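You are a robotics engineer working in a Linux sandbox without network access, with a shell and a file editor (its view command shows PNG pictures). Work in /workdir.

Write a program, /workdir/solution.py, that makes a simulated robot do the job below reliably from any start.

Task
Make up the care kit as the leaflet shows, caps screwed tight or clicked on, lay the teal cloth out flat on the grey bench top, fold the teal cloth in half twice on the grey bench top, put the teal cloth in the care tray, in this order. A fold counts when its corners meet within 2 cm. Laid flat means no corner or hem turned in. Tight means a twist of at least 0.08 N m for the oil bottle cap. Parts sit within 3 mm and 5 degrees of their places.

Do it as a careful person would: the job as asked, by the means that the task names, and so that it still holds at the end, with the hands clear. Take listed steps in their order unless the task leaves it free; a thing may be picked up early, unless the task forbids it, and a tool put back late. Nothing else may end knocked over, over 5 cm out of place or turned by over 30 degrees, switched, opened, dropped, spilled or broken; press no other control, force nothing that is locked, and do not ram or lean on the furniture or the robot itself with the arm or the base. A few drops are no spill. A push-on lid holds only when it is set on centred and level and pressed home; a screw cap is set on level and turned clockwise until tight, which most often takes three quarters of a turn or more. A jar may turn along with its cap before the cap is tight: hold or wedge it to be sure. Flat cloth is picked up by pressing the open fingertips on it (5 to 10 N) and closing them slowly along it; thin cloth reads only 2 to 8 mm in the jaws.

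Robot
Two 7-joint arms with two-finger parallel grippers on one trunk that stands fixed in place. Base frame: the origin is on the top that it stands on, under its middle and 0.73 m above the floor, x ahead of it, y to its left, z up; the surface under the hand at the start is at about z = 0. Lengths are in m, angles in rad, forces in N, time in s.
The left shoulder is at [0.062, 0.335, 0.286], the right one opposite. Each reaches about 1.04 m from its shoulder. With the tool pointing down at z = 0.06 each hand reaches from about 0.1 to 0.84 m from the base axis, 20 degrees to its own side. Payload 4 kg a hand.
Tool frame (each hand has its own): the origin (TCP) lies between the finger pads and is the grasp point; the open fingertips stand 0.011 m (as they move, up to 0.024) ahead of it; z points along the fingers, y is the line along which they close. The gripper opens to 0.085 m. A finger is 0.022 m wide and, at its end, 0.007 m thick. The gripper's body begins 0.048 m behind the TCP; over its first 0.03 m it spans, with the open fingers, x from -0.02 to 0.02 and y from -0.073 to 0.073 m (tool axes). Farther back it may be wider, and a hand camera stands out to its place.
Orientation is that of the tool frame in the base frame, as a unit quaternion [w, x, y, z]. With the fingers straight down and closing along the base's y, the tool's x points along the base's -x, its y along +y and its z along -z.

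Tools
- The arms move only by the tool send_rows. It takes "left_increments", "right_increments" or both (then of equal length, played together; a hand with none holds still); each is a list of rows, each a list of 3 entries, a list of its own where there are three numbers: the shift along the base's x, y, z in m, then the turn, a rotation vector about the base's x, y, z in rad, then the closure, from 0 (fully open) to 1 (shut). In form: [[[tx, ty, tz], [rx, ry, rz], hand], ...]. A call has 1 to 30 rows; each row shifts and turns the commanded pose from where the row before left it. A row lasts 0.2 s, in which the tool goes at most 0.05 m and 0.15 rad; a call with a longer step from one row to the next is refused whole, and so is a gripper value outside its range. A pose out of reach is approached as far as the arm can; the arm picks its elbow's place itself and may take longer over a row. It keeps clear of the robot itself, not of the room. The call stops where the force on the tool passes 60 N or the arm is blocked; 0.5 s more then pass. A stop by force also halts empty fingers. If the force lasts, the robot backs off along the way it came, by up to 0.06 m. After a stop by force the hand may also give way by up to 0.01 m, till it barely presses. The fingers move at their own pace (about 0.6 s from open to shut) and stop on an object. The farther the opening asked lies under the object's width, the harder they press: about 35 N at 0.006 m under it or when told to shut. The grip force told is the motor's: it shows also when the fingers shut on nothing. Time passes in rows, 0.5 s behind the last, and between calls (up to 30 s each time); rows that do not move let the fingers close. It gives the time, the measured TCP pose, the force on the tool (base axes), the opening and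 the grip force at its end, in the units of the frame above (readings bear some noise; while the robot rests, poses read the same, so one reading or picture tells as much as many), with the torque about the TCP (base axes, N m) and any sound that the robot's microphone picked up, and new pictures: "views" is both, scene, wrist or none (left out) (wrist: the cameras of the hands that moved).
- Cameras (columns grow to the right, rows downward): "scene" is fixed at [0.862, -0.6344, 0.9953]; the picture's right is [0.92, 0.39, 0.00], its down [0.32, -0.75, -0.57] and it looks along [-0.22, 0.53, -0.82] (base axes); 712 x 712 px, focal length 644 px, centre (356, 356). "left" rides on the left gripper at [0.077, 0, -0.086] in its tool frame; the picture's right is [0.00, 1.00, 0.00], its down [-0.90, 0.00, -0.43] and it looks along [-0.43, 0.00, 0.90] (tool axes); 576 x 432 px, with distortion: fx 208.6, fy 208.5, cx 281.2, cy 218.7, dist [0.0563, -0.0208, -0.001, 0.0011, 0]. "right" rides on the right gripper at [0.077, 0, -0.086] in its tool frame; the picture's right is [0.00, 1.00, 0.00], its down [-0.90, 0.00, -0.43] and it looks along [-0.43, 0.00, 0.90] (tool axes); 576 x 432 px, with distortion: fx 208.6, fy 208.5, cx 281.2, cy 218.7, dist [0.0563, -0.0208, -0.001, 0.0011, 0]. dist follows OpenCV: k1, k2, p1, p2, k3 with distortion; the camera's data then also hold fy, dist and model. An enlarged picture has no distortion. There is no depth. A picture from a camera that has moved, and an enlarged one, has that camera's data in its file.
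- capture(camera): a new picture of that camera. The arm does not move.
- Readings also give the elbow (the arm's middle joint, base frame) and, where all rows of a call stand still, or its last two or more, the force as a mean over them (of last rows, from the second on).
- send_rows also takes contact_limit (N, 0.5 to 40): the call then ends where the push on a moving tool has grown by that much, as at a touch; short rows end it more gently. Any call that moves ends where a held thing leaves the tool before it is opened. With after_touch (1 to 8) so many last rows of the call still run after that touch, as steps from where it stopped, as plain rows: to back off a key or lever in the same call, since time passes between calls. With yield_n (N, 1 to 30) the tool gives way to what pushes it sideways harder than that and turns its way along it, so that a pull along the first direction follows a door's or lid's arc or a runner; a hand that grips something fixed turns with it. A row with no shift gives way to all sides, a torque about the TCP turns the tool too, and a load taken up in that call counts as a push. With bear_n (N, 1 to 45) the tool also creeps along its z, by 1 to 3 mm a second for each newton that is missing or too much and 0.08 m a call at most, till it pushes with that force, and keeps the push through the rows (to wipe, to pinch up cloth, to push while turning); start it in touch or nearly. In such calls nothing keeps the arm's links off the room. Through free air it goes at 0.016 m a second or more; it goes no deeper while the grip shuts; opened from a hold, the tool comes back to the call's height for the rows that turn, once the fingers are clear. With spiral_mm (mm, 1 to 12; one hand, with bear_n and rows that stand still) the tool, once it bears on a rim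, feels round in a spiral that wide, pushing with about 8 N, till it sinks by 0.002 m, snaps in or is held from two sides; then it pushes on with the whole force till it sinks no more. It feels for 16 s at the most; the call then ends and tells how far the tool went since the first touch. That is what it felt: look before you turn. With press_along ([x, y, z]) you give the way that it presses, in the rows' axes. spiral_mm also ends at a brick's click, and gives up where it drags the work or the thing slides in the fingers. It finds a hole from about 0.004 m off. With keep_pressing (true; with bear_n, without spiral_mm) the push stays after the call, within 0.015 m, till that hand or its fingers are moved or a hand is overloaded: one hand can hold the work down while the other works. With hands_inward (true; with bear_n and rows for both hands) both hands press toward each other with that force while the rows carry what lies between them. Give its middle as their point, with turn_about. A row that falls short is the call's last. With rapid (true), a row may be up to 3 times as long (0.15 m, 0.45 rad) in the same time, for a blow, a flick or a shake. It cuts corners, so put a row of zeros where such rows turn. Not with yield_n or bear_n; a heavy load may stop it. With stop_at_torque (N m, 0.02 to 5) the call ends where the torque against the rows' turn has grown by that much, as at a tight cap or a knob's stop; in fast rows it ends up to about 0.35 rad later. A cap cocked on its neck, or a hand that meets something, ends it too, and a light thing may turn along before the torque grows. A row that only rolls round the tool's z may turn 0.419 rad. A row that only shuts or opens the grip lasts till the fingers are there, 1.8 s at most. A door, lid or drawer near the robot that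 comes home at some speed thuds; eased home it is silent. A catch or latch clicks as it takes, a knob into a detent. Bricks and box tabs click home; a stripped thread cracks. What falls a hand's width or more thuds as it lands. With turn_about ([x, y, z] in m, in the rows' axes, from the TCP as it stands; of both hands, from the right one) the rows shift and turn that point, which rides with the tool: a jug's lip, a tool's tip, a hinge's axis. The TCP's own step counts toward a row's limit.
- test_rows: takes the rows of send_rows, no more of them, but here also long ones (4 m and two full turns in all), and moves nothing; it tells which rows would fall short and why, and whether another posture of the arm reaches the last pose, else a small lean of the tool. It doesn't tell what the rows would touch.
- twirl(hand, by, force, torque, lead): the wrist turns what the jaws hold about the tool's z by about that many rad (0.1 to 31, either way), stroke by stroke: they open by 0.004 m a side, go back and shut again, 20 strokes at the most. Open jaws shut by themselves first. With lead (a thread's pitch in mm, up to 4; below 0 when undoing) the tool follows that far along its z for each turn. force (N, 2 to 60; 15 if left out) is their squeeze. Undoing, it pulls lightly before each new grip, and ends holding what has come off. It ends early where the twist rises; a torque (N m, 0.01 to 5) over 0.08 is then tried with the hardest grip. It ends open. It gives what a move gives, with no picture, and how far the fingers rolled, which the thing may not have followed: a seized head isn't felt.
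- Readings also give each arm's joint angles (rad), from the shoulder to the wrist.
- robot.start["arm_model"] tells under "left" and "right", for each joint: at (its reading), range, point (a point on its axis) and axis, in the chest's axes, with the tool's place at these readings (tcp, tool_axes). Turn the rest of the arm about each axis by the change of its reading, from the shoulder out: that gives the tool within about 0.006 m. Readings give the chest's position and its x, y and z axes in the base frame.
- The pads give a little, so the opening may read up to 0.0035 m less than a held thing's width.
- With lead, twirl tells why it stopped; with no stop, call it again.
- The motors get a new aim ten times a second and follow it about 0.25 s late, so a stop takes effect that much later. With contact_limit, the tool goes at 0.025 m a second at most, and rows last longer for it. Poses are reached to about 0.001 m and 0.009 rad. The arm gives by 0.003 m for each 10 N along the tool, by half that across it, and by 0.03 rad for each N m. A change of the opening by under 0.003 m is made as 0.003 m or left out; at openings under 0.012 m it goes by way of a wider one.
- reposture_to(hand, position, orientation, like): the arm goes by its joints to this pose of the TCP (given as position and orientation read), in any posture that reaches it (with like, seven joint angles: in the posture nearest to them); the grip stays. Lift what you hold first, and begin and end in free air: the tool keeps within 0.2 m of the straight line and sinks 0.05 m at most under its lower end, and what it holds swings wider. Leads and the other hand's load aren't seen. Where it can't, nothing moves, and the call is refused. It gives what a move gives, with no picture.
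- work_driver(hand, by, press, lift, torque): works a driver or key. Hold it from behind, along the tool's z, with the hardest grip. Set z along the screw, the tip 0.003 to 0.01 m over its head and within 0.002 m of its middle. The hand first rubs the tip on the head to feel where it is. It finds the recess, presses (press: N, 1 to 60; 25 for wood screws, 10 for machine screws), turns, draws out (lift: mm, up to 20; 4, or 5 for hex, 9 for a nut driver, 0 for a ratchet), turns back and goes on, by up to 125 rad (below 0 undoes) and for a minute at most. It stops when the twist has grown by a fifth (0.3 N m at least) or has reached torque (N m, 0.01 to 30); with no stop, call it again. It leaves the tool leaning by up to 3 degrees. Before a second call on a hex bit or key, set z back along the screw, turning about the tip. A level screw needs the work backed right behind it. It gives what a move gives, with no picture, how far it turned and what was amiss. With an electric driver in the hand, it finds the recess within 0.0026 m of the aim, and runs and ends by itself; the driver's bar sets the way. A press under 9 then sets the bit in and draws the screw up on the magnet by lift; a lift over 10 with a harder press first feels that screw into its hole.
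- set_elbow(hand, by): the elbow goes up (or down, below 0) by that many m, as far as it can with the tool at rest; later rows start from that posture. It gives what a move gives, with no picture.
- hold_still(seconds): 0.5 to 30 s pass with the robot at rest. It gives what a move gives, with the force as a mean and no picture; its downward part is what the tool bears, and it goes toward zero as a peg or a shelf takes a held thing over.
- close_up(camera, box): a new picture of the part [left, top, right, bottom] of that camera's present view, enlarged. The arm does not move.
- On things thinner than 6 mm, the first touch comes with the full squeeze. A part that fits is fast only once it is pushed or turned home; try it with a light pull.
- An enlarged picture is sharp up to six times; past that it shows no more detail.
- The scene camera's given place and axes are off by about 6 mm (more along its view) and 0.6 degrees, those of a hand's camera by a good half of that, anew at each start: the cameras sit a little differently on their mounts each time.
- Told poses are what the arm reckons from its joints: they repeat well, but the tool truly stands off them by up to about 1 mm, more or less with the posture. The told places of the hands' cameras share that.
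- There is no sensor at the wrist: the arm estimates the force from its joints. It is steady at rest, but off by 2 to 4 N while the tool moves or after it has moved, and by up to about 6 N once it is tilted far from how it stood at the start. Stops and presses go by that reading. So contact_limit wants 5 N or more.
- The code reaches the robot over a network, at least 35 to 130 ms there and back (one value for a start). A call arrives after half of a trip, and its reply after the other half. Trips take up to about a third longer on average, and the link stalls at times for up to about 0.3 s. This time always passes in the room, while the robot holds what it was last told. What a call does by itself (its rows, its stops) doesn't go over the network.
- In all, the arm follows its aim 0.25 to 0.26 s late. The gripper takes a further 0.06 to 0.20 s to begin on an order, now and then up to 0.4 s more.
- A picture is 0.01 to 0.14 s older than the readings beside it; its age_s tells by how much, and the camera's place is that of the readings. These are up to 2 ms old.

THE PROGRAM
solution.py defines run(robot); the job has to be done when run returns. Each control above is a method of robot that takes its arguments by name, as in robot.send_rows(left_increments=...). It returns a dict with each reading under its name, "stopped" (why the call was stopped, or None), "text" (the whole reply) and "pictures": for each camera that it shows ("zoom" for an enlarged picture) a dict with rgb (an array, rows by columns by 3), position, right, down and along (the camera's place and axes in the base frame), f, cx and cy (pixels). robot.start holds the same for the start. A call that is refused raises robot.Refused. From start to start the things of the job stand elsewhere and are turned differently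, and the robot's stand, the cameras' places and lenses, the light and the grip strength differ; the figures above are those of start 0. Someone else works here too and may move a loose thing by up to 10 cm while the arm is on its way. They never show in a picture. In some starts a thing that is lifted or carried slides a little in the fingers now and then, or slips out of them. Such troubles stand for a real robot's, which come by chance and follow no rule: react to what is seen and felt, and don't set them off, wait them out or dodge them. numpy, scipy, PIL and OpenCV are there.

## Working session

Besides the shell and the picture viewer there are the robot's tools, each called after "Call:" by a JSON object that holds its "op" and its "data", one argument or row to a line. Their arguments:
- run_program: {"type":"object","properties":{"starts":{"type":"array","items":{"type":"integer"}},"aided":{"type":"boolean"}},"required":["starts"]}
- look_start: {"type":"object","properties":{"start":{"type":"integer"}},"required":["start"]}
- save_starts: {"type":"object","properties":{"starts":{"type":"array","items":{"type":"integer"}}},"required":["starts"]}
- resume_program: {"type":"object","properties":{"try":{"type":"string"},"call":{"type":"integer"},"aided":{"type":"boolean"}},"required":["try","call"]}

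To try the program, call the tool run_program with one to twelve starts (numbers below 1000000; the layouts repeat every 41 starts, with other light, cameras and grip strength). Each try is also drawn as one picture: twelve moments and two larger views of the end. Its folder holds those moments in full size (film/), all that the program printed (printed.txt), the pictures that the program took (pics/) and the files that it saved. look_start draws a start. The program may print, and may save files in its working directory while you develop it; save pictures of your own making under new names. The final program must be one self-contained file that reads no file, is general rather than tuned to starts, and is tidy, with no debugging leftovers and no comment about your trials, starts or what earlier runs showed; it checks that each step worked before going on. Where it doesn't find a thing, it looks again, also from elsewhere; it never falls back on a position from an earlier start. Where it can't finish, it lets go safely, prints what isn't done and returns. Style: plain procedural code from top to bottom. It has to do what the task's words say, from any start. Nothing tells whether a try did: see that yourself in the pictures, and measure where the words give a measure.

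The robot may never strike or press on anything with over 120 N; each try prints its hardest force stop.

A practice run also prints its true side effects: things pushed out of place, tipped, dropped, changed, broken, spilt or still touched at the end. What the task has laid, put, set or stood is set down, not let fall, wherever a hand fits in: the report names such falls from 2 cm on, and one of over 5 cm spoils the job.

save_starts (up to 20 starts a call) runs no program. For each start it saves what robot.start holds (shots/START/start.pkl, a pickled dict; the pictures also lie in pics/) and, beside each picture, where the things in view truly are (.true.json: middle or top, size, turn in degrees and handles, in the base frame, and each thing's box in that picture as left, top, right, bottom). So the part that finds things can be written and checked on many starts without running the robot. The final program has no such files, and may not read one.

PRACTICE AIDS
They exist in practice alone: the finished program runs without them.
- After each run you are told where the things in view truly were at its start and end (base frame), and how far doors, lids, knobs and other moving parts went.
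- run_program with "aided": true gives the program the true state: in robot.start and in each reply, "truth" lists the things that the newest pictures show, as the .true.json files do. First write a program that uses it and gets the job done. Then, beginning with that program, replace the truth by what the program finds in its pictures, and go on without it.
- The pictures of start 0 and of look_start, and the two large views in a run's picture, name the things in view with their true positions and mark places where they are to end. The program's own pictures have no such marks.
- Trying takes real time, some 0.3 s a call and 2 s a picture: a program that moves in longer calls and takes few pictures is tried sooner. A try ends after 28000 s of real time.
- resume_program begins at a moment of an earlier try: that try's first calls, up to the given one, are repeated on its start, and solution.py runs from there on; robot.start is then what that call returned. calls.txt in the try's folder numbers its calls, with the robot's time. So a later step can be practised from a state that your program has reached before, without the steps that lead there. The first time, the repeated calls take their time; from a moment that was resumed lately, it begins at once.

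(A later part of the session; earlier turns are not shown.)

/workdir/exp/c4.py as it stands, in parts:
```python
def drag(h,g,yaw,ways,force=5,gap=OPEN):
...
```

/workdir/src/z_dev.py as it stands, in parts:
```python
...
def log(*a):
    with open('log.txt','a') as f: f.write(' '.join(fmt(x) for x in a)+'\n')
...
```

View /workdir/tmp/m.png

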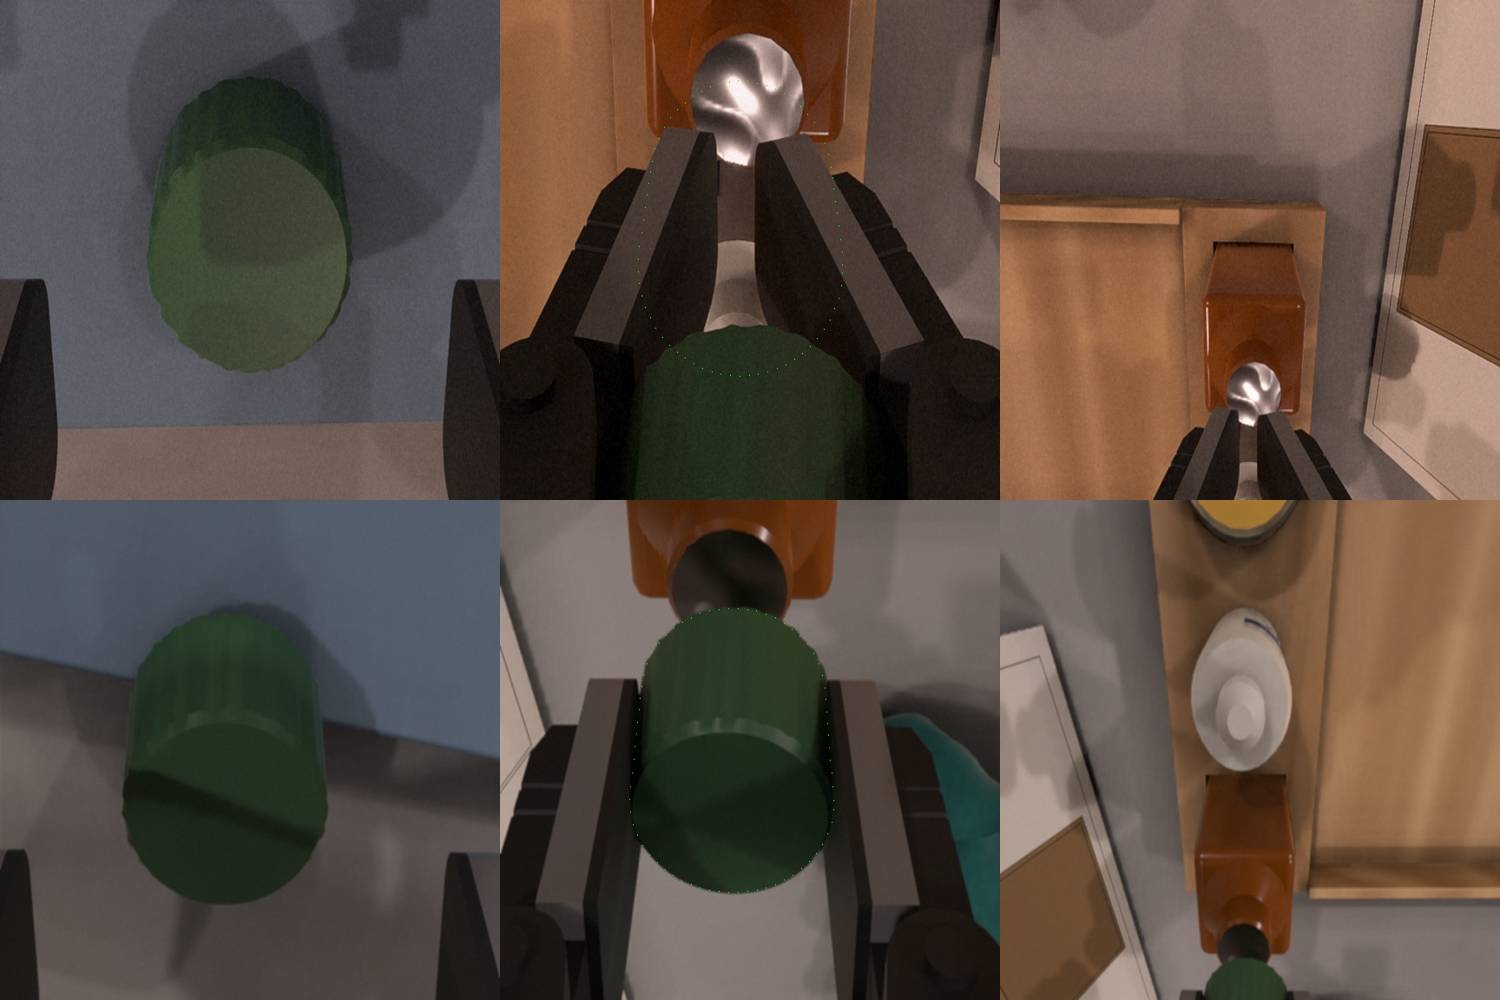

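```bash
cd /workdir; cat lay3.py; python3 lay3.py 038; python3 lay3.py 037
```

```text
import sys,re,glob,numpy as np
def tup(s): return np.array(eval(s[s.index('(('):s.index('))')+2].replace(') (','),(').replace(' ',',')),float)
def f(a): return '('+' '.join('%3d'%x for x in np.round(a))+')'
rows={}
for run in sys.argv[1:]:
  for d in sorted(glob.glob('/workdir/runs/%s_start*'%run),key=lambda d:int(d.split('start')[1])):
    L=open(d+'/log.txt').read().split('\n'); ev=[]
    for l in L:
        if l.startswith('TRUTH'): ev.append((l.split()[2],1000*tup(l)))
        elif l.startswith('STAGE'): ev.append((l.split()[1],tup(l)))
        elif l.startswith('WAYSIN'): ev.append(('way',float(re.search(r'\) (\S+)',l).group(1))))
    for i,(t,C) in enumerate(ev):
        if t!='fold1': continue
        H=[c for n,c in ev[:i] if n=='hang'][-1]; o=np.argsort(H[:,2]); bot,top=o[:2],o[2:]
        top=top[np.argsort(-H[top,1])]; bot=bot[np.argsort(-H[bot,1])]
        lay=[bot[0],top[0],top[1],bot[1]]   # layers 1..4 from the bottom
        rest=ev[i+1:]; names=[n for n,_ in rest]
        if 'flat' in names: rest=rest[:names.index('flat')]; names=names[:len(rest)]
        if 'fold2' not in names: continue
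        e1=C[top[0]]-C[bot[0]]; e2=C[top[1]]-C[bot[1]]
        # u outward across fold 1, v outward along it
        out={'f1':np.array([[-e1[0],e1[1]],[-e2[0],-e2[1]]])}
        F=rest[names.index('fold2')][1][lay]; out['f2']=np.column_stack([-F[:,1],-F[:,0],F[:,2]])
        k=names.index('fold2')
        if 'end' in names:
            k2=names.index('end'); seg=rest[k:k2+1]; a=[c for n,c in seg if n=='way'][-1]; w=np.array([np.cos(a),np.sin(a)]); r=np.array([w[1],-w[0]])
            for n in ('slid4','clamped'):
                X=[c for m,c in seg if m==n][-1][lay]; out[n]=np.column_stack([X[:,0],-X[:,1],X[:,2]])
            for n in ('laid','end'):
                X=[c for m,c in seg if m==n][-1][lay]; out[n]=np.column_stack([X[:,:2]@w,X[:,:2]@r,X[:,2]])
        s='%s %2s e(2-1)%s e(3-4)%s'%(run,d.split('start')[1],f(out['f1'][0]),f(out['f1'][1]))
        for n in ('f2','clamped','end'):
            if n in out:
                X=out[n]-np.r_[out[n][0,:2],0]; mx=max(np.linalg.norm(a-b) for a in X for b in X)
                s+=' |%s u%s v%s %d'%(n[:2],f(X[1:,0]),f(X[1:,1]),mx)
                if mx<55: rows.setdefault(n,[]).append((out['f1'],X,out))
        print(s)
np.set_printoptions(precision=1,suppress=True,linewidth=200)
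R=rows['f2']
A=np.array([[*(X[1,:2]-e[0]),*(X[2,:2]-X[3,:2]-e[1]),*((X[2,:2]+X[3,:2]-X[1,:2])/2)] for e,X,_ in R])
print('fold2: d(2-1) u v, d(3-4) u v, top pair - bottom pair u v\n',A.mean(0),A.std(0))
for a,b in (('f2','slid4'),('slid4','clamped'),('clamped','laid'),('laid','end'),('f2','end')):
    D=np.array([(o[b]-o[a])[:,:2]-(o[b]-o[a])[:,:2].mean(0) for _,_,o in rows['end']])
    print(a,b,len(D),'u',D[:,:,0].mean(0),D[:,:,0].std(0),'v',D[:,:,1].mean(0),D[:,:,1].std(0))
038 41 e(2-1)(-18  -7) e(3-4)(  1  -5) |f2 u(-12  -5  -7) v( -8  -1  -2) 19 |cl u( -8  -3   2) v(  0   1  -2) 10 |en u( -9  -5   2) v( -4  -2 -13) 14
038 41 e(2-1)( -6   3) e(3-4)(  3   1) |f2 u( -5   0  -5) v(  0   1  -1) 7 |cl u( -3   0   1) v(  2   5   3) 7 |en u( -1  -1   3) v( -1   3  -3) 7
038 47 e(2-1)(-12   8) e(3-4)( -1 -12) |f2 u(-12   1   1) v(  7 -11  -3) 22 |cl u( -4  11  11) v( 15   1   6) 22 |en u(-17  -5  -6) v(  9 -11 -14) 25
038 48 e(2-1)( -2   5) e(3-4)(  1 -10) |f2 u( -1  -3  -6) v(  3  -3   1) 8 |cl u( -2  -1   0) v(  5   2   2) 6 |en u( -4  -1   1) v(  6  -2  -5) 13
038 49 e(2-1)(-14  -6) e(3-4)( -6  -3) |f2 u( -5  -8  -2) v(  0   5  -2) 14 |cl u( -1  -7   2) v(  2   6   1) 10 |en u( -5  -6   1) v( -2   1 -13) 17
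038 50 e(2-1)(-12  -1) e(3-4)( -3  -3) |f2 u(-18 -12 -13) v(  5   7   3) 19 |cl u(-18 -12 -10) v(  9  10   9) 20 |en u(-22 -17 -15) v(  8   9   4) 23
038 52 e(2-1)(  1   6) e(3-4)( -2 -14) |f2 u(  0 -14 -17) v(  5  -5   1) 22 |cl u(  1 -15 -11) v(  6   0   7) 19 |en u(  6 -14  -2) v( 10  -3  -2) 23
038 54 e(2-1)(  1   6) e(3-4)(  1  -3) |f2 u(  5  12   9) v(  3  17  18) 20 |cl u(  4   9  11) v(  2  14  13) 24 |en u( -2   6   6) v(  1  13  11) 14
038 60 e(2-1)(-11   5) e(3-4)(  3  -4) |f2 u(-11  -1 -11) v(  2   0   0) 11
038 60 e(2-1)( -9  11) e(3-4)(  0 -10) |f2 u( -8 -10 -11) v(  9   3   3) 12
038 65 e(2-1)( -5   6) e(3-4)( -9  -4) |f2 u( -4 -13  -1) v(  3   0  -2) 13 |cl u( -5 -13   1) v(  4   3   1) 14 |en u( -5 -15   0) v(  4   4  -8) 18
038 65 e(2-1)(-21   0) e(3-4)( -6  -8) |f2 u(-23  -6 -12) v( -3  -2 -14) 23 |cl u(-17  -4 -10) v(  7   6  -2) 18 |en u(-14   3  -1) v(  3  -1 -21) 27
038 67 e(2-1)( -8   2) e(3-4)( -6 -10) |f2 u(-10 -22  -8) v(  0   3   9) 22 |cl u(-10 -21  -3) v(  6  10  14) 23 |en u(-16 -30  -8) v(  1   2  10) 30
038 67 e(2-1)( -6  10) e(3-4)(  4  -9) |f2 u( -7   2  -4) v(  8  21  26) 26
fold2: d(2-1) u v, d(3-4) u v, top pair - bottom pair u v
 [ 0.8 -1.   2.   6.6 -2.   1.4] [3.5 3.  4.4 4.5 6.1 7.8]
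f2 slid4 11 u [-3.1 -0.3  0.   3.4] [2.  1.7 0.8 1.9] v [ 0.2  0.8  0.6 -1.6] [1.2 0.9 0.9 2. ]
slid4 clamped 11 u [ 1.   0.2 -0.8 -0.4] [1.6 1.6 1.4 0.8] v [-3.2  0.   0.7  2.6] [2.7 1.6 1.9 2.3]
clamped laid 11 u [ 1.  -0.6 -0.3 -0.1] [0.9 0.6 0.8 1.2] v [ 0.8  0.4 -0.2 -1. ] [1.  1.  1.2 0.8]
laid end 11 u [ 0.5 -0.1 -0.9  0.5] [4.  1.7 2.5 2.5] v [ 3.2  1.6  0.  -4.7] [2.6 2.8 2.2 4.2]
f2 end 11 u [-0.5 -0.7 -2.   3.3] [3.7 1.8 2.1 3.1] v [ 1.   2.8  1.  -4.8] [1.7 2.2 1.4 3.1]
037  8 e(2-1)( -8   1) e(3-4)(  3  -9) |f2 u( -3   2  -5) v(  3   2   7) 9 |cl u( -5   0  -5) v(  6   6   8) 12 |en u( -7  -2  -4) v(  8   7   1) 10
037 10 e(2-1)(-10  -1) e(3-4)( -3   5) |f2 u( -8  -5   1) v( -4  15  -5) 20 |cl u( -7  -4   7) v(  4  19   5) 25 |en u( -3   0   6) v(  0  16  -3) 22
037 12 e(2-1)(  2   0) e(3-4)(-10 -13) |f2 u(  2  -2   2) v( -2  -8   4) 16 |cl u(  2  -5   3) v(  2  -2   7) 17 |en u(  3  -5   7) v(  0 -10   1) 19
037 14 e(2-1)( -4  -1) e(3-4)(  1  -2) |f2 u( -4  -4  -6) v(  0   6   4) 10 |cl u(  0   0  -2) v(  4   9   8) 14 |en u( -4  -5  -7) v(  0   5   3) 17
037 16 e(2-1)( -6   2) e(3-4)(  9   3) |f2 u( -6  -4 -15) v(  1   9   6) 16 |cl u( -6  -5 -12) v(  7  12  11) 18 |en u(  1   4  -4) v(  4   6   3) 12
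037 17 e(2-1)( -6  -1) e(3-4)(  3  -1) |f2 u( -5   0  -6) v(  0   1   1) 7 |cl u( -5   0  -5) v(  1   4   3) 7 |en u( -1   0  -1) v(  0   3  -1) 7
037 18 e(2-1)( -6   8) e(3-4)(  3  -4) |f2 u( -6   0  -5) v(  6   2   5) 8
037 20 e(2-1)( -3   1) e(3-4)( -1  -5) |f2 u( -4  -2   1) v(  1  22  20) 22 |cl u( -1   7  11) v( -1  11   9) 46 |en u( 16  53  55) v( 97 178 175) 185
037 21 e(2-1)( -2   4) e(3-4)( -4 -12) |f2 u( -3  -4  -1) v(  0  13  11) 13
037 22 e(2-1)( -2   3) e(3-4)(  0  -4) |f2 u( -2  -2  -7) v(  3   5   7) 10 |cl u( -1   1  -1) v(  4   6   7) 11 |en u( -8  -6  -9) v(  2   5   3) 12
037 23 e(2-1)( -3   4) e(3-4)(  8  -6) |f2 u( -3  -1  -9) v(  2   5   8) 12 |cl u( -4  -3  -7) v(  4   8   9) 15 |en u( -6  -6  -4) v(  3   6   3) 9
fold2: d(2-1) u v, d(3-4) u v, top pair - bottom pair u v
 [ 0.5 -0.9  1.7  4.7 -1.4  5.9] [1.6 1.8 2.6 5.  2.4 5.8]
f2 slid4 8 u [-2.8 -0.6  0.7  2.7] [1.5 0.8 1.8 1.2] v [ 0.2  0.4  0.2 -0.7] [1.  0.6 0.6 0.8]
slid4 clamped 8 u [ 2.   0.1 -1.5 -0.6] [1.2 1.  1.5 1.9] v [-2.7  0.7  0.7  1.4] [0.5 0.8 1.5 1.3]
clamped laid 8 u [ 0.8 -0.5 -0.4  0.1] [0.6 0.5 0.5 0.8] v [ 0.8  0.6 -0.7 -0.8] [0.7 0.5 0.7 0.4]
laid end 8 u [-0.9  0.5 -0.2  0.6] [3.2 1.4 1.9 1.9] v [ 1.9  0.2  0.4 -2.5] [1.4 1.4 2.1 1.3]
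f2 end 8 u [-0.9 -0.4 -1.4  2.7] [2.9 1.6 2.1 1.9] v [ 0.2  1.9  0.6 -2.6] [1.  1.5 1.9 2. ]
```

```bash
cd /workdir; cat seq.py | head -30; python3 seq.py 038 | cut -c1-900; cat corn.py
```

```text
import sys,glob,re
for d in sorted(glob.glob('/workdir/runs/%s_*'%sys.argv[1]),key=lambda d:int(d.split('start')[-1])):
    out=[]
    for l in open(d+'/log.txt'):
        if l.startswith('TRUTH'):
            w=l.split(); k=w[2]; A=re.search(r' A([\d.]+)',l).group(1)[1:] if re.search(r' A0',l) else '1.0'
            p=[int(float(x)) for x in re.search(r'pairs \[([^\]]*)\]',l).group(1).split(',')]
            if k in('fold','bad1') and float(A)<0.7: out.append('%s%s[%d,%d]'%(k,A,p[0],p[1]))
            elif k in('stow','bad2','end'): out.append('%s%s[%d]'%(k.upper(),A,p[-1]))
            else: out.append({'smoothed':'s','near':'N'}.get(k,k)+A)
        elif l.startswith('PUTDOWN'): out.append('LOST')
        elif l.startswith('GAPS') and re.search(r'GAPS \(([^)]*)\)',l) and min(map(float,re.search(r'GAPS \(([^)]*)\)',l).group(1).split()))<0.0006: out.append('miss')
        elif l.startswith('FAILED'): out.append(l.strip())
    print(d.split('start')[-1]+':',' '.join(out))
41: ends.24 hem.27 scr.61 scr.77 scr.88 N.95 brushed.95 s.97 s.97 s.99 flat.99 slid1.97 slid1.96 fold1.50 slid2.50 slid2.50 fold2.25 slid4.26 slid4.26 stowed.24 END.24[14] one.25 ends.25 scr.51 scr.77 N.94 s.96 s.95 s.93 scr.93 N.98 s.95 scr.95 N.94 s.97 s.98 centred.98 s.99 flat.99 slid1.96 slid1.96 fold1.50 slid2.50 slid2.50 fold2.25 slid4.25 stowed.24 END.24[7]
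43: 
47: ends.20 ends.23 one.22 ends.27 hem.34 scr.41 scr.76 N.94 s.96 s.96 s.97 s.98 flat.98 slid1.98 fold1.50 slid2.50 slid2.50 fold2.25 slid4.25 slid4.24 stowed.25 END.25[26] one.27 one.17 one.21 one.21 ends.20 one.23 ends.21 ends.23 one.18 ends.26
48: ends.22 ends.22 scr.40 scr.85 N.93 brushed.93 centred.94 scr.94 N.90 brushed.91 scr.91 N.93 s.96 s.97 s.97 s.98 flat.98 slid1.96 fold1.50 slid2.50 slid2.50 fold2.26 slid4.25 stowed.23 END.23[13] one.24 ends.28 hem.28 one.31 ends.45 scr.52 scr.81 N.96 brushed.97 s.98 s.99 s1.0 flat1.0 slid1.98 fold1.50 scr.50 scr.47 hem.91 scr.93 scr.91
49: one.18 ends.30 scr.48 scr.67 N.90 brushed.91 hem.91 N.95 brushed.96 scr.96 N.95 s.99 s.99 flat.99 slid1.98 fold1.50 slid2.50 slid2.50 slid2.49 fold2.25 slid4.25 stowed.23 END.23[18] one.24 one.16 one.17 one.15 ends.22 hem.26 miss hem.29 hem.41 scr.80 scr.95 N.93 brushed.96 scr.96 N.93 brushed.97 scr.97 N.95 brushed.97 scr.97
50: ends.20 ends.21 scr.26 hem.33 scr.39 scr.66 N.84 brushed.85 s.91 s.91 s.93 scr.93 N.96 s.97 s.97 s.98 s.99 s.99 flat.99 slid1.97 fold1.50 slid2.50 slid2.50 fold2.25 slid4.25 stowed.24 END.24[23]
52: ends.21 scr.37 scr.75 N.95 brushed.95 s.97 s.97 s.98 s.98 flat.98 slid1.96 fold1.49 slid2.49 slid2.50 slid2.50 fold2.25 slid4.25 stowed.24 END.24[24] one.25 ends.20 ends.20 one.21 one.26 one.26 ends.27 scr.32 hem.35 scr.88 N.97 brushed.98 s.97 s.97 s.97 s.97 s.97 s.97 scr.97 N.95 brushed.96 s.95 s.96 s.96 scr.96 N.97 brushed.97 s.97 s.97 scr.97 N.94 brushed.97 centred.98 scr.98 N.93 brushed.94 s.97 s.96 s.94 s.96 s.96 s.96 s.97 scr.97
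54: one.16 ends.27 hem.59 N.96 s.97 s.98 s.98 flat.98 slid1.98 fold1.49 slid2.49 slid2.49 fold2.26 slid4.26 stowed.25 END.25[15]
60: ends.21 ends.22 hem.32 scr.83 N.93 s.97 s.98 s.98 flat.98 slid1.98 fold1.50 slid2.50 slid2.50 slid2.50 fold2.25 ends.26 scr.40 scr.44 N.93 s.96 centred.96 s.96 s.97 s.97 flat.97 slid1.96 fold1.50 slid2.50 slid2.50 fold2.26 slid4.25 one.21 one.26 ends.30 ends.18 LOST one.21 ends.20 ends.23 hem.37
65: ends.26 hem.47 N.97 s.98 s.99 flat.99 slid1.99 fold1.50 slid2.50 slid2.50 fold2.26 slid4.25 stowed.24 END.25[19] one.26 ends.24 scr.28 scr.55 scr.50 one.56 ends.43 scr.45 hem.59 N.95 s.95 s.96 s.97 s.96 s.98 scr.98 N.97 brushed.98 centred.99 s.99 flat.99 slid1.98 fold1.50 slid2.50 slid2.50 slid2.50 fold2.26 slid4.26 stowed.23 END.23[28] one.24 one.18 one.23 ends.26 one.23
67: one.19 ends.19 ends.23 hem.45 hem.46 N.94 s.97 s.98 s.99 flat.99 slid1.98 fold1.51 slid2.50 slid2.50 fold2.25 slid4.25 stowed.21 END.22[30] one.23 ends.28 hem.34 scr.83 N.96 s.98 s.98 s.99 flat.99 slid1.99 fold1.51 slid2.50 slid2.50 fold2.27 ends.27 scr.29 one.30 ends.34 scr.28 hem.63
68: ends.26 scr.32 hem.43 scr.48 scr.90 N.93 brushed.95 centred.96 s.97 s.98 s.98 flat.98 slid1.97 slid1.96 fold1.48 scr.48 scr.44 one.50 ends.40 hem.31 one.44 ends.41 hem.59 N.89 brushed.93 scr.93 N.94 brushed.96 scr.96 N.95 brushed.96 s.98 s.99 s.99 flat.99 slid1.99 fold1.49 scr.49 hem.50 one.47 ends.31 hem.27 one.33 ends.31 hem.29 scr.62
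import sys,re,pickle,glob,numpy as np,cv2
from PIL import Image
exec(open('/workdir/solution.py').read())
def load(d,k):
    v=pickle.load(open(d+'/v%03d.pkl'%k,'rb')); v['rgb']=np.array(Image.open(d+'/v%03d.png'%k).convert('RGB')); return v
def tup(s): return np.array(eval(s[s.index('(('):s.index('))')+2].replace(') (','),(').replace(' ',',')),float)
def cases(runs,tags):
  for run in runs:
    for d in sorted(glob.glob('/workdir/runs/%s_start*'%run),key=lambda d:int(d.split('start')[1])):
        L=open(d+'/log.txt').read().split('\n')
        for i,l in enumerate(L):
            if l.startswith('TRUTH') and l.split()[2] in tags and L[i+1].startswith('  snap'):
                k=int(L[i+1].split()[1]); yield run,d,l.split()[1],l.split()[2],tup(l),load(d,k-1),load(d,k)
if __name__=='__main__':
    ims=[]
    for run,d,s,tag,C,v0,v in cases(sys.argv[2:],sys.argv[1].split(',')):
        mx=1000*max(norm(a-b) for a in C for b in C)
        if mx>60: continue
        c=np.median(C,0); u=project(v,c[None])[0]; r=int(0.04*v['f']/((c-v['p'])@v['R'][:,2]))
        im=cv2.getRectSubPix(v['rgb'],(2*r,2*r),tuple(map(float,u))); k=250/(2*r); im=cv2.resize(im,(250,250),interpolation=cv2.INTER_CUBIC)
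        im=np.clip(im*(110/np.median(im[...,1])),0,255).astype(np.uint8)
        for p in project(v,C): cv2.circle(im,tuple(int(x) for x in (p-u)*k+125),2,(255,0,0),-1)
        cv2.putText(im,'%s %s %s %d'%(run,s,tag,mx),(3,14),0,0.5,(255,255,0),1); ims.append(im)
    while len(ims)%6: ims.append(0*ims[0])
    Image.fromarray(np.vstack([np.hstack(ims[i:i+6]) for i in range(0,len(ims),6)])).save('/workdir/tmp/m.png')
```

```bash
cd /workdir; cat > dec.py <<'EOF'
import sys,re,glob,numpy as np
def tup(s): return np.array(eval(s[s.index('(('):s.index('))')+2].replace(') (','),(').replace(' ',',')),float)
def arrs(l): return [np.array(eval(x)) for x in re.findall(r'\[\[.*?\]\]',l)]
def f(a): return '('+' '.join('%3d'%x for x in np.round(a))+')'
T={1:[],2:[]}
for run in sys.argv[1:]:
  for d in sorted(glob.glob('/workdir/runs/%s_start*'%run),key=lambda d:int(d.split('start')[1])):
    L=open(d+'/log.txt').read().split('\n'); st={}
    for l in L:
        if l.startswith('TRUTH'):
            t=l.split()[2]; C=1000*tup(l)
            if t.startswith('slid') or t=='flat': st={'slid':C}
            if t in('fold1','fold2') and 'laid' in st and 'near' in st:
                n=int(t[-1]); H=st['hang']; o=np.argsort(H[:,2]); bot,top=o[:2],o[2:]
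                s='%s %s %s'%(run,d.split('start')[1],t)
                if n==1:
                    top=top[np.argsort(-H[top,1])]; bot=bot[np.argsort(-H[bot,1])]; pairs=[(0,[top[0]],[bot[0]]),(1,[top[1]],[bot[1]])]
                else: pairs=[(1,top,bot)]
                for k,a,b in pairs:
                    m=lambda X,i:X[i].mean(0)
                    grip=m(st['clamped'],a)-1000*st['first'][k]; slip=m(st['clamped'],a)-m(st['slid'],a)
                    seen=1000*st['near'][k]-m(H,b); drag=m(st['laid'],b)-m(H,b); laid=m(st['laid'],a)-m(st['laid'],b)
                    rel=m(C,a)-m(st['laid'],a); relb=m(C,b)-m(st['laid'],b); fin=m(C,a)-m(C,b)
                    s+=' | over %2d grip%s seen%s drag%s laid%s relT%s relB%s fin%s'%(m(st['slid'],a)[0]-739,f(grip),f(seen[:2]),f(drag[:2]),f(laid),f(rel[:2]),f(relb[:2]),f(fin))
                    T[n].append((k,np.r_[m(st['slid'],a)[0]-739,grip,seen[:2],drag[:2],laid,rel[:2],relb[:2],fin]))
                print(s)
        elif l.startswith('STAGE'): st[l.split()[1]]=tup(l)
        elif l.startswith('FOLD '): st['first']=arrs(l)[0]
        elif l.startswith('NEAR'): st['near']=arrs(l)[0]
np.set_printoptions(precision=1,suppress=True,linewidth=200)
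for n,k in ((1,0),(1,1),(2,1)):
    A=np.array([x for kk,x in T[n] if kk==k]); print(n,k,len(A),'over grip3 seen2 drag2 laid3 relT2 relB2 fin3\n',A.mean(0),'\n',A.std(0))
EOF
python3 dec.py 037 038
```

```text
037 8 fold1 | over 10 grip(  2   2   0) seen( -1   0) drag( -9   3) laid( 14 -14  17) relT( -6  15) relB(  0   0) fin(  8   1  16) | over 16 grip(  0 -14  16) seen( -1   2) drag(  2   0) laid(  6  18  30) relT( -9  -8) relB(  0   1) fin( -3   9  11)
037 8 fold2 | over 19 grip(  0 -13  17) seen( -9  -6) drag(  0   0) laid(  2  11  26) relT( -6 -14) relB( -2  -3) fin( -3   0   2)
037 10 fold1 | over 17 grip(  2   6  10) seen(  0   1) drag( -6   2) laid( 10  -5  19) relT(  0   4) relB(  0   0) fin( 10  -1   1) | over 19 grip( -2 -17  17) seen( -3 -10) drag(  0   0) laid(  9   6  23) relT( -6 -12) relB(  0  -1) fin(  3  -5  -2)
037 10 fold2 | over 16 grip( -2 -17  14) seen( -1  -5) drag( -1   0) laid( 10  10  34) relT(-16 -14) relB(  1  -1) fin( -7  -2   0)
037 12 fold1 | over 17 grip(  2   8  16) seen( -1  -1) drag( -2   1) laid( 10  -3  24) relT(-12   3) relB(  0   0) fin( -2   0   6) | over 11 grip( -8  -7   8) seen(  1  -5) drag(  0   0) laid( 14  19  21) relT( -4  -7) relB(  0  -1) fin( 10  13  11)
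037 12 fold2 | over 16 grip( -6 -12  12) seen( -6  -6) drag( -2   0) laid(  7  12  24) relT( -6 -12) relB(  0   0) fin(  1   1   6)
037 14 fold1 | over 15 grip(  6   6  11) seen( -1  -1) drag( -1   0) laid(  5  -7  23) relT( -1   7) relB(  0   1) fin(  4  -1   3) | over 20 grip(  0 -16  16) seen( -1   0) drag(  0   0) laid( 10  17  30) relT(-11 -15) relB(  0   0) fin( -1   2   8)
037 14 fold2 | over 21 grip(  2 -14  18) seen( -2  -3) drag(  0   0) laid(  1  14  32) relT( -7 -12) relB( -1   0) fin( -5   3   6)
037 16 fold1 | over 14 grip(  6   9  13) seen(  1  -1) drag( -7   0) laid( 11  -3  23) relT( -4   5) relB(  1   0) fin(  6   2   3) | over 20 grip( -2 -18  18) seen( -3  -8) drag( -4   0) laid( 15   8  28) relT(-23 -11) relB(  1   0) fin( -9  -3  -1)
037 16 fold2 | over 20 grip(  2 -14  18) seen( -3   1) drag(  0   0) laid(  0  20  28) relT( -8 -13) relB(  0   0) fin( -7   6   6)
037 17 fold1 | over 18 grip(  6   9  15) seen(  0  -1) drag( -6   2) laid( 11  -6  26) relT( -5   5) relB(  0   0) fin(  6  -1   3) | over 20 grip(  2 -16  17) seen(  0   2) drag(  3   0) laid(  2  20  30) relT( -5 -19) relB(  0   0) fin( -3   1   7)
037 17 fold2 | over 20 grip(  1 -15  16) seen( -1  -3) drag( -1   0) laid(  5  15  32) relT( -4 -18) relB(  2  -4) fin( -1   0   2)
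037 18 fold1 | over 15 grip( -2  11  16) seen( -3   0) drag( -7   0) laid( 15   1  26) relT( -9   7) relB(  0   0) fin(  6   8   0) | over 19 grip(  4 -17  22) seen( -1  -2) drag(  0   1) laid(  5  13  29) relT( -8 -10) relB(  0  -1) fin( -3   4   3)
037 18 fold2 | over 20 grip( -3 -17  17) seen(  1  -2) drag(  0   0) laid( 12  14  34) relT(-14 -14) relB(  0   0) fin(  0   0   2)
037 20 fold1 | over 17 grip(  6   7  17) seen( -4  -1) drag(-12   1) laid( 11  -4  20) relT( -7   5) relB(  1   0) fin(  3   1   1) | over 16 grip(-10 -16  14) seen( -5  -8) drag(  0   0) laid( 11   8  23) relT(-10  -3) relB(  0   0) fin(  1   5   0)
037 20 fold2 | over 20 grip(  2 -12  17) seen( -3  -5) drag(  0   0) laid(  0  13  30) relT(-20 -15) relB(  0   0) fin(-20  -2   2)
037 21 fold1 | over 14 grip(  2   8  17) seen(  0   1) drag( -4   2) laid(  6  -4  24) relT( -5   8) relB( -1   0) fin(  2   4   2) | over 16 grip( -2 -18  17) seen(  3   4) drag(  2   0) laid( 11  20  30) relT( -7  -9) relB(  0  -1) fin(  4  12  11)
037 21 fold2 | over 15 grip( -5 -18  16) seen( -1   0) drag( -1   0) laid( 10  14  30) relT(-24 -12) relB( -1   0) fin(-12   1   3)
037 22 fold1 | over 16 grip(  4   9  12) seen( -3   0) drag( -2   0) laid(  4  -3  21) relT( -2   6) relB(  0   0) fin(  2   3   0) | over 20 grip(  2 -15  17) seen( -1  -2) drag( -1  -1) laid(  5  18  25) relT( -4 -14) relB(  1   0) fin(  0   4   0)
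037 22 fold2 | over 20 grip( -2 -17  16) seen( -1  -2) drag(  0  -1) laid(  6  15  32) relT(-10 -12) relB(  1  -1) fin( -4   4   2)
037 23 fold1 | over 16 grip(  2  11  16) seen(  1   0) drag( -4   2) laid( 10  -1  26) relT( -7   5) relB(  0   0) fin(  3   4   0) | over 16 grip( -2 -16  17) seen( -2   0) drag(  2   0) laid(  7  15  28) relT(-15  -9) relB(  0   0) fin( -8   6   2)
037 23 fold2 | over 22 grip(  2 -15  17) seen(  0  -2) drag( -1   0) laid(  4  14  34) relT(-10 -11) relB(  0   0) fin( -6   4   0)
038 41 fold1 | over 16 grip( -2  -1  -2) seen( -1  -1) drag(-12   1) laid( 19 -15  10) relT(  0   8) relB(  1   0) fin( 18  -7  11) | over 18 grip(  0 -17  15) seen(  3   3) drag(  7   2) laid(  7  17  29) relT( -8 -13) relB(  0  -1) fin( -1   5   7)
038 41 fold2 | over 18 grip(  0 -16  16) seen( -5  -8) drag(  0   0) laid(  4   8  28) relT( -8 -11) relB( -2  -3) fin( -2   0  12)
038 41 fold1 | over  9 grip(  8   8  16) seen(  1   0) drag( -5   4) laid(  9  -7  27) relT( -4   9) relB( -1  -1) fin(  6   3   2) | over 15 grip(  2 -14  15) seen( -3  -8) drag(  2   0) laid(  4  10  19) relT( -8 -10) relB( -1   1) fin( -3  -1   1)
038 41 fold2 | over 17 grip( -2 -19  16) seen(  0  -2) drag( -2   0) laid( 10  12  34) relT(-10 -13) relB(  0   0) fin(  0   0   3)
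038 47 fold1 | over 15 grip( -2  11  15) seen(  0   0) drag( -2   1) laid( 16  -1  27) relT( -4   9) relB(  0   0) fin( 12   8   0) | over 16 grip( -6 -16  14) seen( -3   5) drag(  0  -1) laid( 10  21  27) relT( -9  -9) relB(  0   0) fin(  1  12   4)
038 47 fold2 | over 16 grip( -2 -17  20) seen(  3  -5) drag( -4   0) laid( 15   8  32) relT( -4 -16) relB(  0   0) fin( 10  -7   6)
038 48 fold1 | over 15 grip(  4   8  14) seen(  0   1) drag( -2   0) laid(  5  -3  24) relT( -3   8) relB(  0   0) fin(  2   5   0) | over 14 grip( -2 -15  13) seen(  0   5) drag(  1  -1) laid(  8  23  27) relT(-10 -13) relB( -1   0) fin( -1  10  11)
038 48 fold2 | over 15 grip( -2 -16  18) seen(  0   3) drag(  0   0) laid(  9  18  32) relT( -6 -14) relB(  0   0) fin(  2   4   5)
038 48 fold1 | over 13 grip(-10   9  13) seen( -6   0) drag( -5   1) laid( 19   0  13) relT( -6   7) relB(  1   0) fin( 12   7  -9) | over 16 grip(  0 -17  18) seen(  2   3) drag( -1   0) laid(  7  20  30) relT( -6 -11) relB(  0   0) fin(  1   9   5)
038 49 fold1 | over  8 grip( -6   1   1) seen( -4  -2) drag( -7   2) laid( 13 -15   3) relT(  1   9) relB(  0   0) fin( 14  -6   8) | over 18 grip( -2 -18  15) seen(  2   2) drag(  2   1) laid( 12  17  30) relT( -6 -14) relB(  0   0) fin(  6   3  12)
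038 49 fold2 | over 20 grip(  4 -12  16) seen( -7 -12) drag( -2   0) laid(  1   8  22) relT( -6  -9) relB( -4  -4) fin( -2   2   6)
038 50 fold1 | over 14 grip(  0   7  11) seen( -1   0) drag( -7   1) laid( 15  -4  20) relT( -3   3) relB(  0   0) fin( 12  -1   6) | over 21 grip(  2 -16  20) seen(  0  -4) drag(  0  -1) laid(  6  15  27) relT( -3 -13) relB(  0  -1) fin(  3   3   4)
038 50 fold2 | over 22 grip(  4 -14  18) seen( -2  -7) drag( -1   0) laid(  6  10  26) relT(-20   7) relB(-12  14) fin( -2   4   4)
038 52 fold1 | over 15 grip(  2  10  18) seen(  2  -1) drag( -1   1) laid( 10   0  28) relT(-11   5) relB(  0  -1) fin( -1   6   5) | over  9 grip(-10 -10   7) seen(  0  -2) drag( -4  -2) laid( 22  23  19) relT(-20 -10) relB(  0  -1) fin(  2  14  10)
038 52 fold2 | over 17 grip( -1  -3   8) seen( -4  -5) drag( -2   0) laid(  8  22  19) relT( -4  -6) relB(  0   0) fin(  4  16   8)
038 54 fold1 | over 14 grip( -6  10  14) seen( -1   1) drag(  1   0) laid( 13  -1  25) relT(-14   7) relB(  0   0) fin( -1   6   0) | over 19 grip( -2 -19  19) seen( -4 -10) drag( -5  -2) laid( 11   8  25) relT(-12  -3) relB(  0   2) fin( -1   3   1)
038 54 fold2 | over 17 grip( -6 -21  20) seen( -2  -1) drag(  3   0) laid( 10  10  34) relT(-26 -19) relB(  1   0) fin(-16  -8   0)
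038 60 fold1 | over 12 grip( -4  10  17) seen(  0   1) drag(-10   3) laid( 19  -1  28) relT( -8   6) relB(  0   0) fin( 11   5   2) | over 18 grip( -4 -18  18) seen(  0   1) drag(  3   2) laid(  8  15  31) relT(-11 -11) relB(  0   0) fin( -3   4   4)
038 60 fold2 | over 21 grip(  2 -16  16) seen(  0  -4) drag(  0   0) laid( 10  12  31) relT(-29  22) relB(-20  34) fin(  1   0   2)
038 60 fold1 | over 14 grip( -4  13  18) seen(  0   1) drag( -6   0) laid( 16   4  29) relT( -7   8) relB(  0   1) fin(  9  11   0) | over 19 grip( -2 -19  16) seen(  1   2) drag(  1   2) laid( 14  15  29) relT(-14  -4) relB(  0   1) fin(  0  10   3)
038 60 fold2 | over 16 grip( -4 -18  20) seen( -4   5) drag( -2  -2) laid( 14  20  31) relT(-12 -14) relB(  0   0) fin(  2   6   2)
038 65 fold1 | over 15 grip(  2   9  14) seen( -2   0) drag(  0   0) laid(  8  -2  17) relT( -3   9) relB(  0   1) fin(  5   6  -2) | over 18 grip( -2 -14  13) seen(  0  -6) drag( -2   0) laid( 14  12  23) relT( -5  -8) relB(  0   0) fin(  9   4   4)
038 65 fold2 | over 18 grip( -1 -10  10) seen(  1  -6) drag(  2  -2) laid(  6  19  21) relT( -4 -14) relB(  0   0) fin(  2   5   2)
038 65 fold1 | over 12 grip( -2   6   7) seen(  0   0) drag(-16   2) laid( 23  -8  16) relT( -2   7) relB(  0  -1) fin( 21   0   6) | over 19 grip( -4 -14  13) seen( -2   3) drag(  3   2) laid( 12  19  26) relT( -6 -12) relB(  0  -1) fin(  6   8   4)
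038 65 fold2 | over 14 grip( -6 -11  10) seen( -4 -14) drag( -1   0) laid( 10   6  18) relT( -9  -2) relB( -6   8) fin(  6  -2  10)
038 67 fold1 | over 18 grip(  2   9  14) seen( -5   0) drag( -5   0) laid(  9  -3  17) relT( -2   8) relB( -1   3) fin(  8   2   0) | over 17 grip( -4 -16  17) seen( -1   4) drag(  0   0) laid( 13  21  30) relT( -7 -11) relB(  0   0) fin(  6  10   5)
038 67 fold2 | over 17 grip( -2 -12  15) seen( -4  -7) drag(  2  -3) laid(  2  14  26) relT(-11  -2) relB( -2   2) fin( -6  10   1)
038 67 fold1 | over 17 grip( -2  13  20) seen( -1   2) drag( -7   1) laid( 15   4  30) relT( -9   6) relB(  0   0) fin(  6  10  -1) | over 18 grip( -2 -12  16) seen( -3  -3) drag(  0   0) laid(  4  18  26) relT( -8  -9) relB(  0   0) fin( -4   9   2)
038 67 fold2 | over 16 grip( -3 -17  18) seen( -4   3) drag( -1   0) laid(  8  18  32) relT(-28 -21) relB(  0   0) fin(-20  -2   6)
038 68 fold1 | over 14 grip(  4   3   9) seen(  0  -1) drag( -2   0) laid(  5  -9  20) relT( -2   9) relB(  0   0) fin(  3   0  13) | over 16 grip( -2 -14  15) seen(  1  -2) drag(  1   0) laid( 10  16  27) relT(-10  -7) relB(  0   0) fin(  0   9   4)
038 68 fold1 | over 16 grip(  4   6  10) seen( -3  -1) drag( -2   1) laid(  3  -6  15) relT(  1   7) relB(  0   0) fin(  4   1   0) | over 14 grip(-12 -17  15) seen(  1  -1) drag(  0  -1) laid( 21  14  26) relT(-10  -7) relB(  0   1) fin( 11   6   1)
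1 0 28 over grip3 seen2 drag2 laid3 relT2 relB2 fin3
 [14.5  0.8  7.8 12.6 -1.1 -0.1 -5.3  1.1 11.6 -4.1 21.4 -4.8  7.   0.   0.1  6.8  2.7  2.7] 
 [2.5 4.3 3.3 5.4 1.9 1.  3.9 1.1 5.  4.8 6.2 3.8 2.3 0.5 0.7 5.4 4.2 4.9]
1 1 28 over grip3 seen2 drag2 laid3 relT2 relB2 fin3
 [ 17.1  -2.4 -15.6  15.6  -0.7  -1.2   0.4   0.    9.9  15.9  26.7  -9.1 -10.1   0.   -0.1   0.8   5.9   4.7] 
 [2.7 3.7 2.5 3.  2.  4.5 2.4 1.1 4.7 4.6 3.3 4.5 3.5 0.4 0.8 4.8 4.7 4. ]
2 1 25 over grip3 seen2 drag2 laid3 relT2 relB2 fin3
 [ 18.3  -1.1 -14.7  16.2  -2.3  -3.7  -0.5  -0.2   6.9  13.6  28.8 -12.  -10.3  -1.8   1.6  -3.4   1.7   4. ] 
 [2.3 2.9 3.5 3.1 2.7 4.3 1.5 0.8 4.2 4.1 4.9 7.7 8.7 4.5 7.4 7.3 4.8 3. ]
```

```bash
cd /workdir; cat > laid.py <<'EOF'
# laid.py N size RUN:START:k ... -> rows of hang(left), hang(scene), laid(scene), after(left) for the k-th fold N
import sys,re,numpy as np
from PIL import Image,ImageDraw
n=sys.argv[1]; size=int(sys.argv[2]); rows=[]
for a in sys.argv[3:]:
    run,s,k=a.split(':'); d='/workdir/runs/%s_start%s'%(run,s); L=open(d+'/log.txt').read().split('\n'); st={}; got=[]; last=0
    for l in L:
        if l.startswith('  snap'): last=int(l.split()[1])
        if l.startswith('STAGE'): st[l.split()[1]]=last
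        if l.startswith('TRUTH') and l.split()[2]=='fold'+n: got.append([st['clamped'],st['hang']-1,st['hang'],st['laid'],last])
    ims=[]
    for i in got[int(k)]:
        im=np.array(Image.open(d+'/v%03d.png'%i).convert('RGB').resize((size,size),Image.LANCZOS)).astype(float)
        im=Image.fromarray(np.clip(im*115/np.median(im[...,1]),0,255).astype(np.uint8)); ImageDraw.Draw(im).text((3,3),'%s v%d'%(a,i),fill=(255,255,0)); ims.append(np.array(im))
    rows.append(np.hstack(ims))
Image.fromarray(np.vstack(rows)).save('/workdir/tmp/m.png')
EOF
python3 laid.py 2 380 037:20:0 038:54:0 038:67:1 038:41:1 038:47:0
```

```text
(no output)
```

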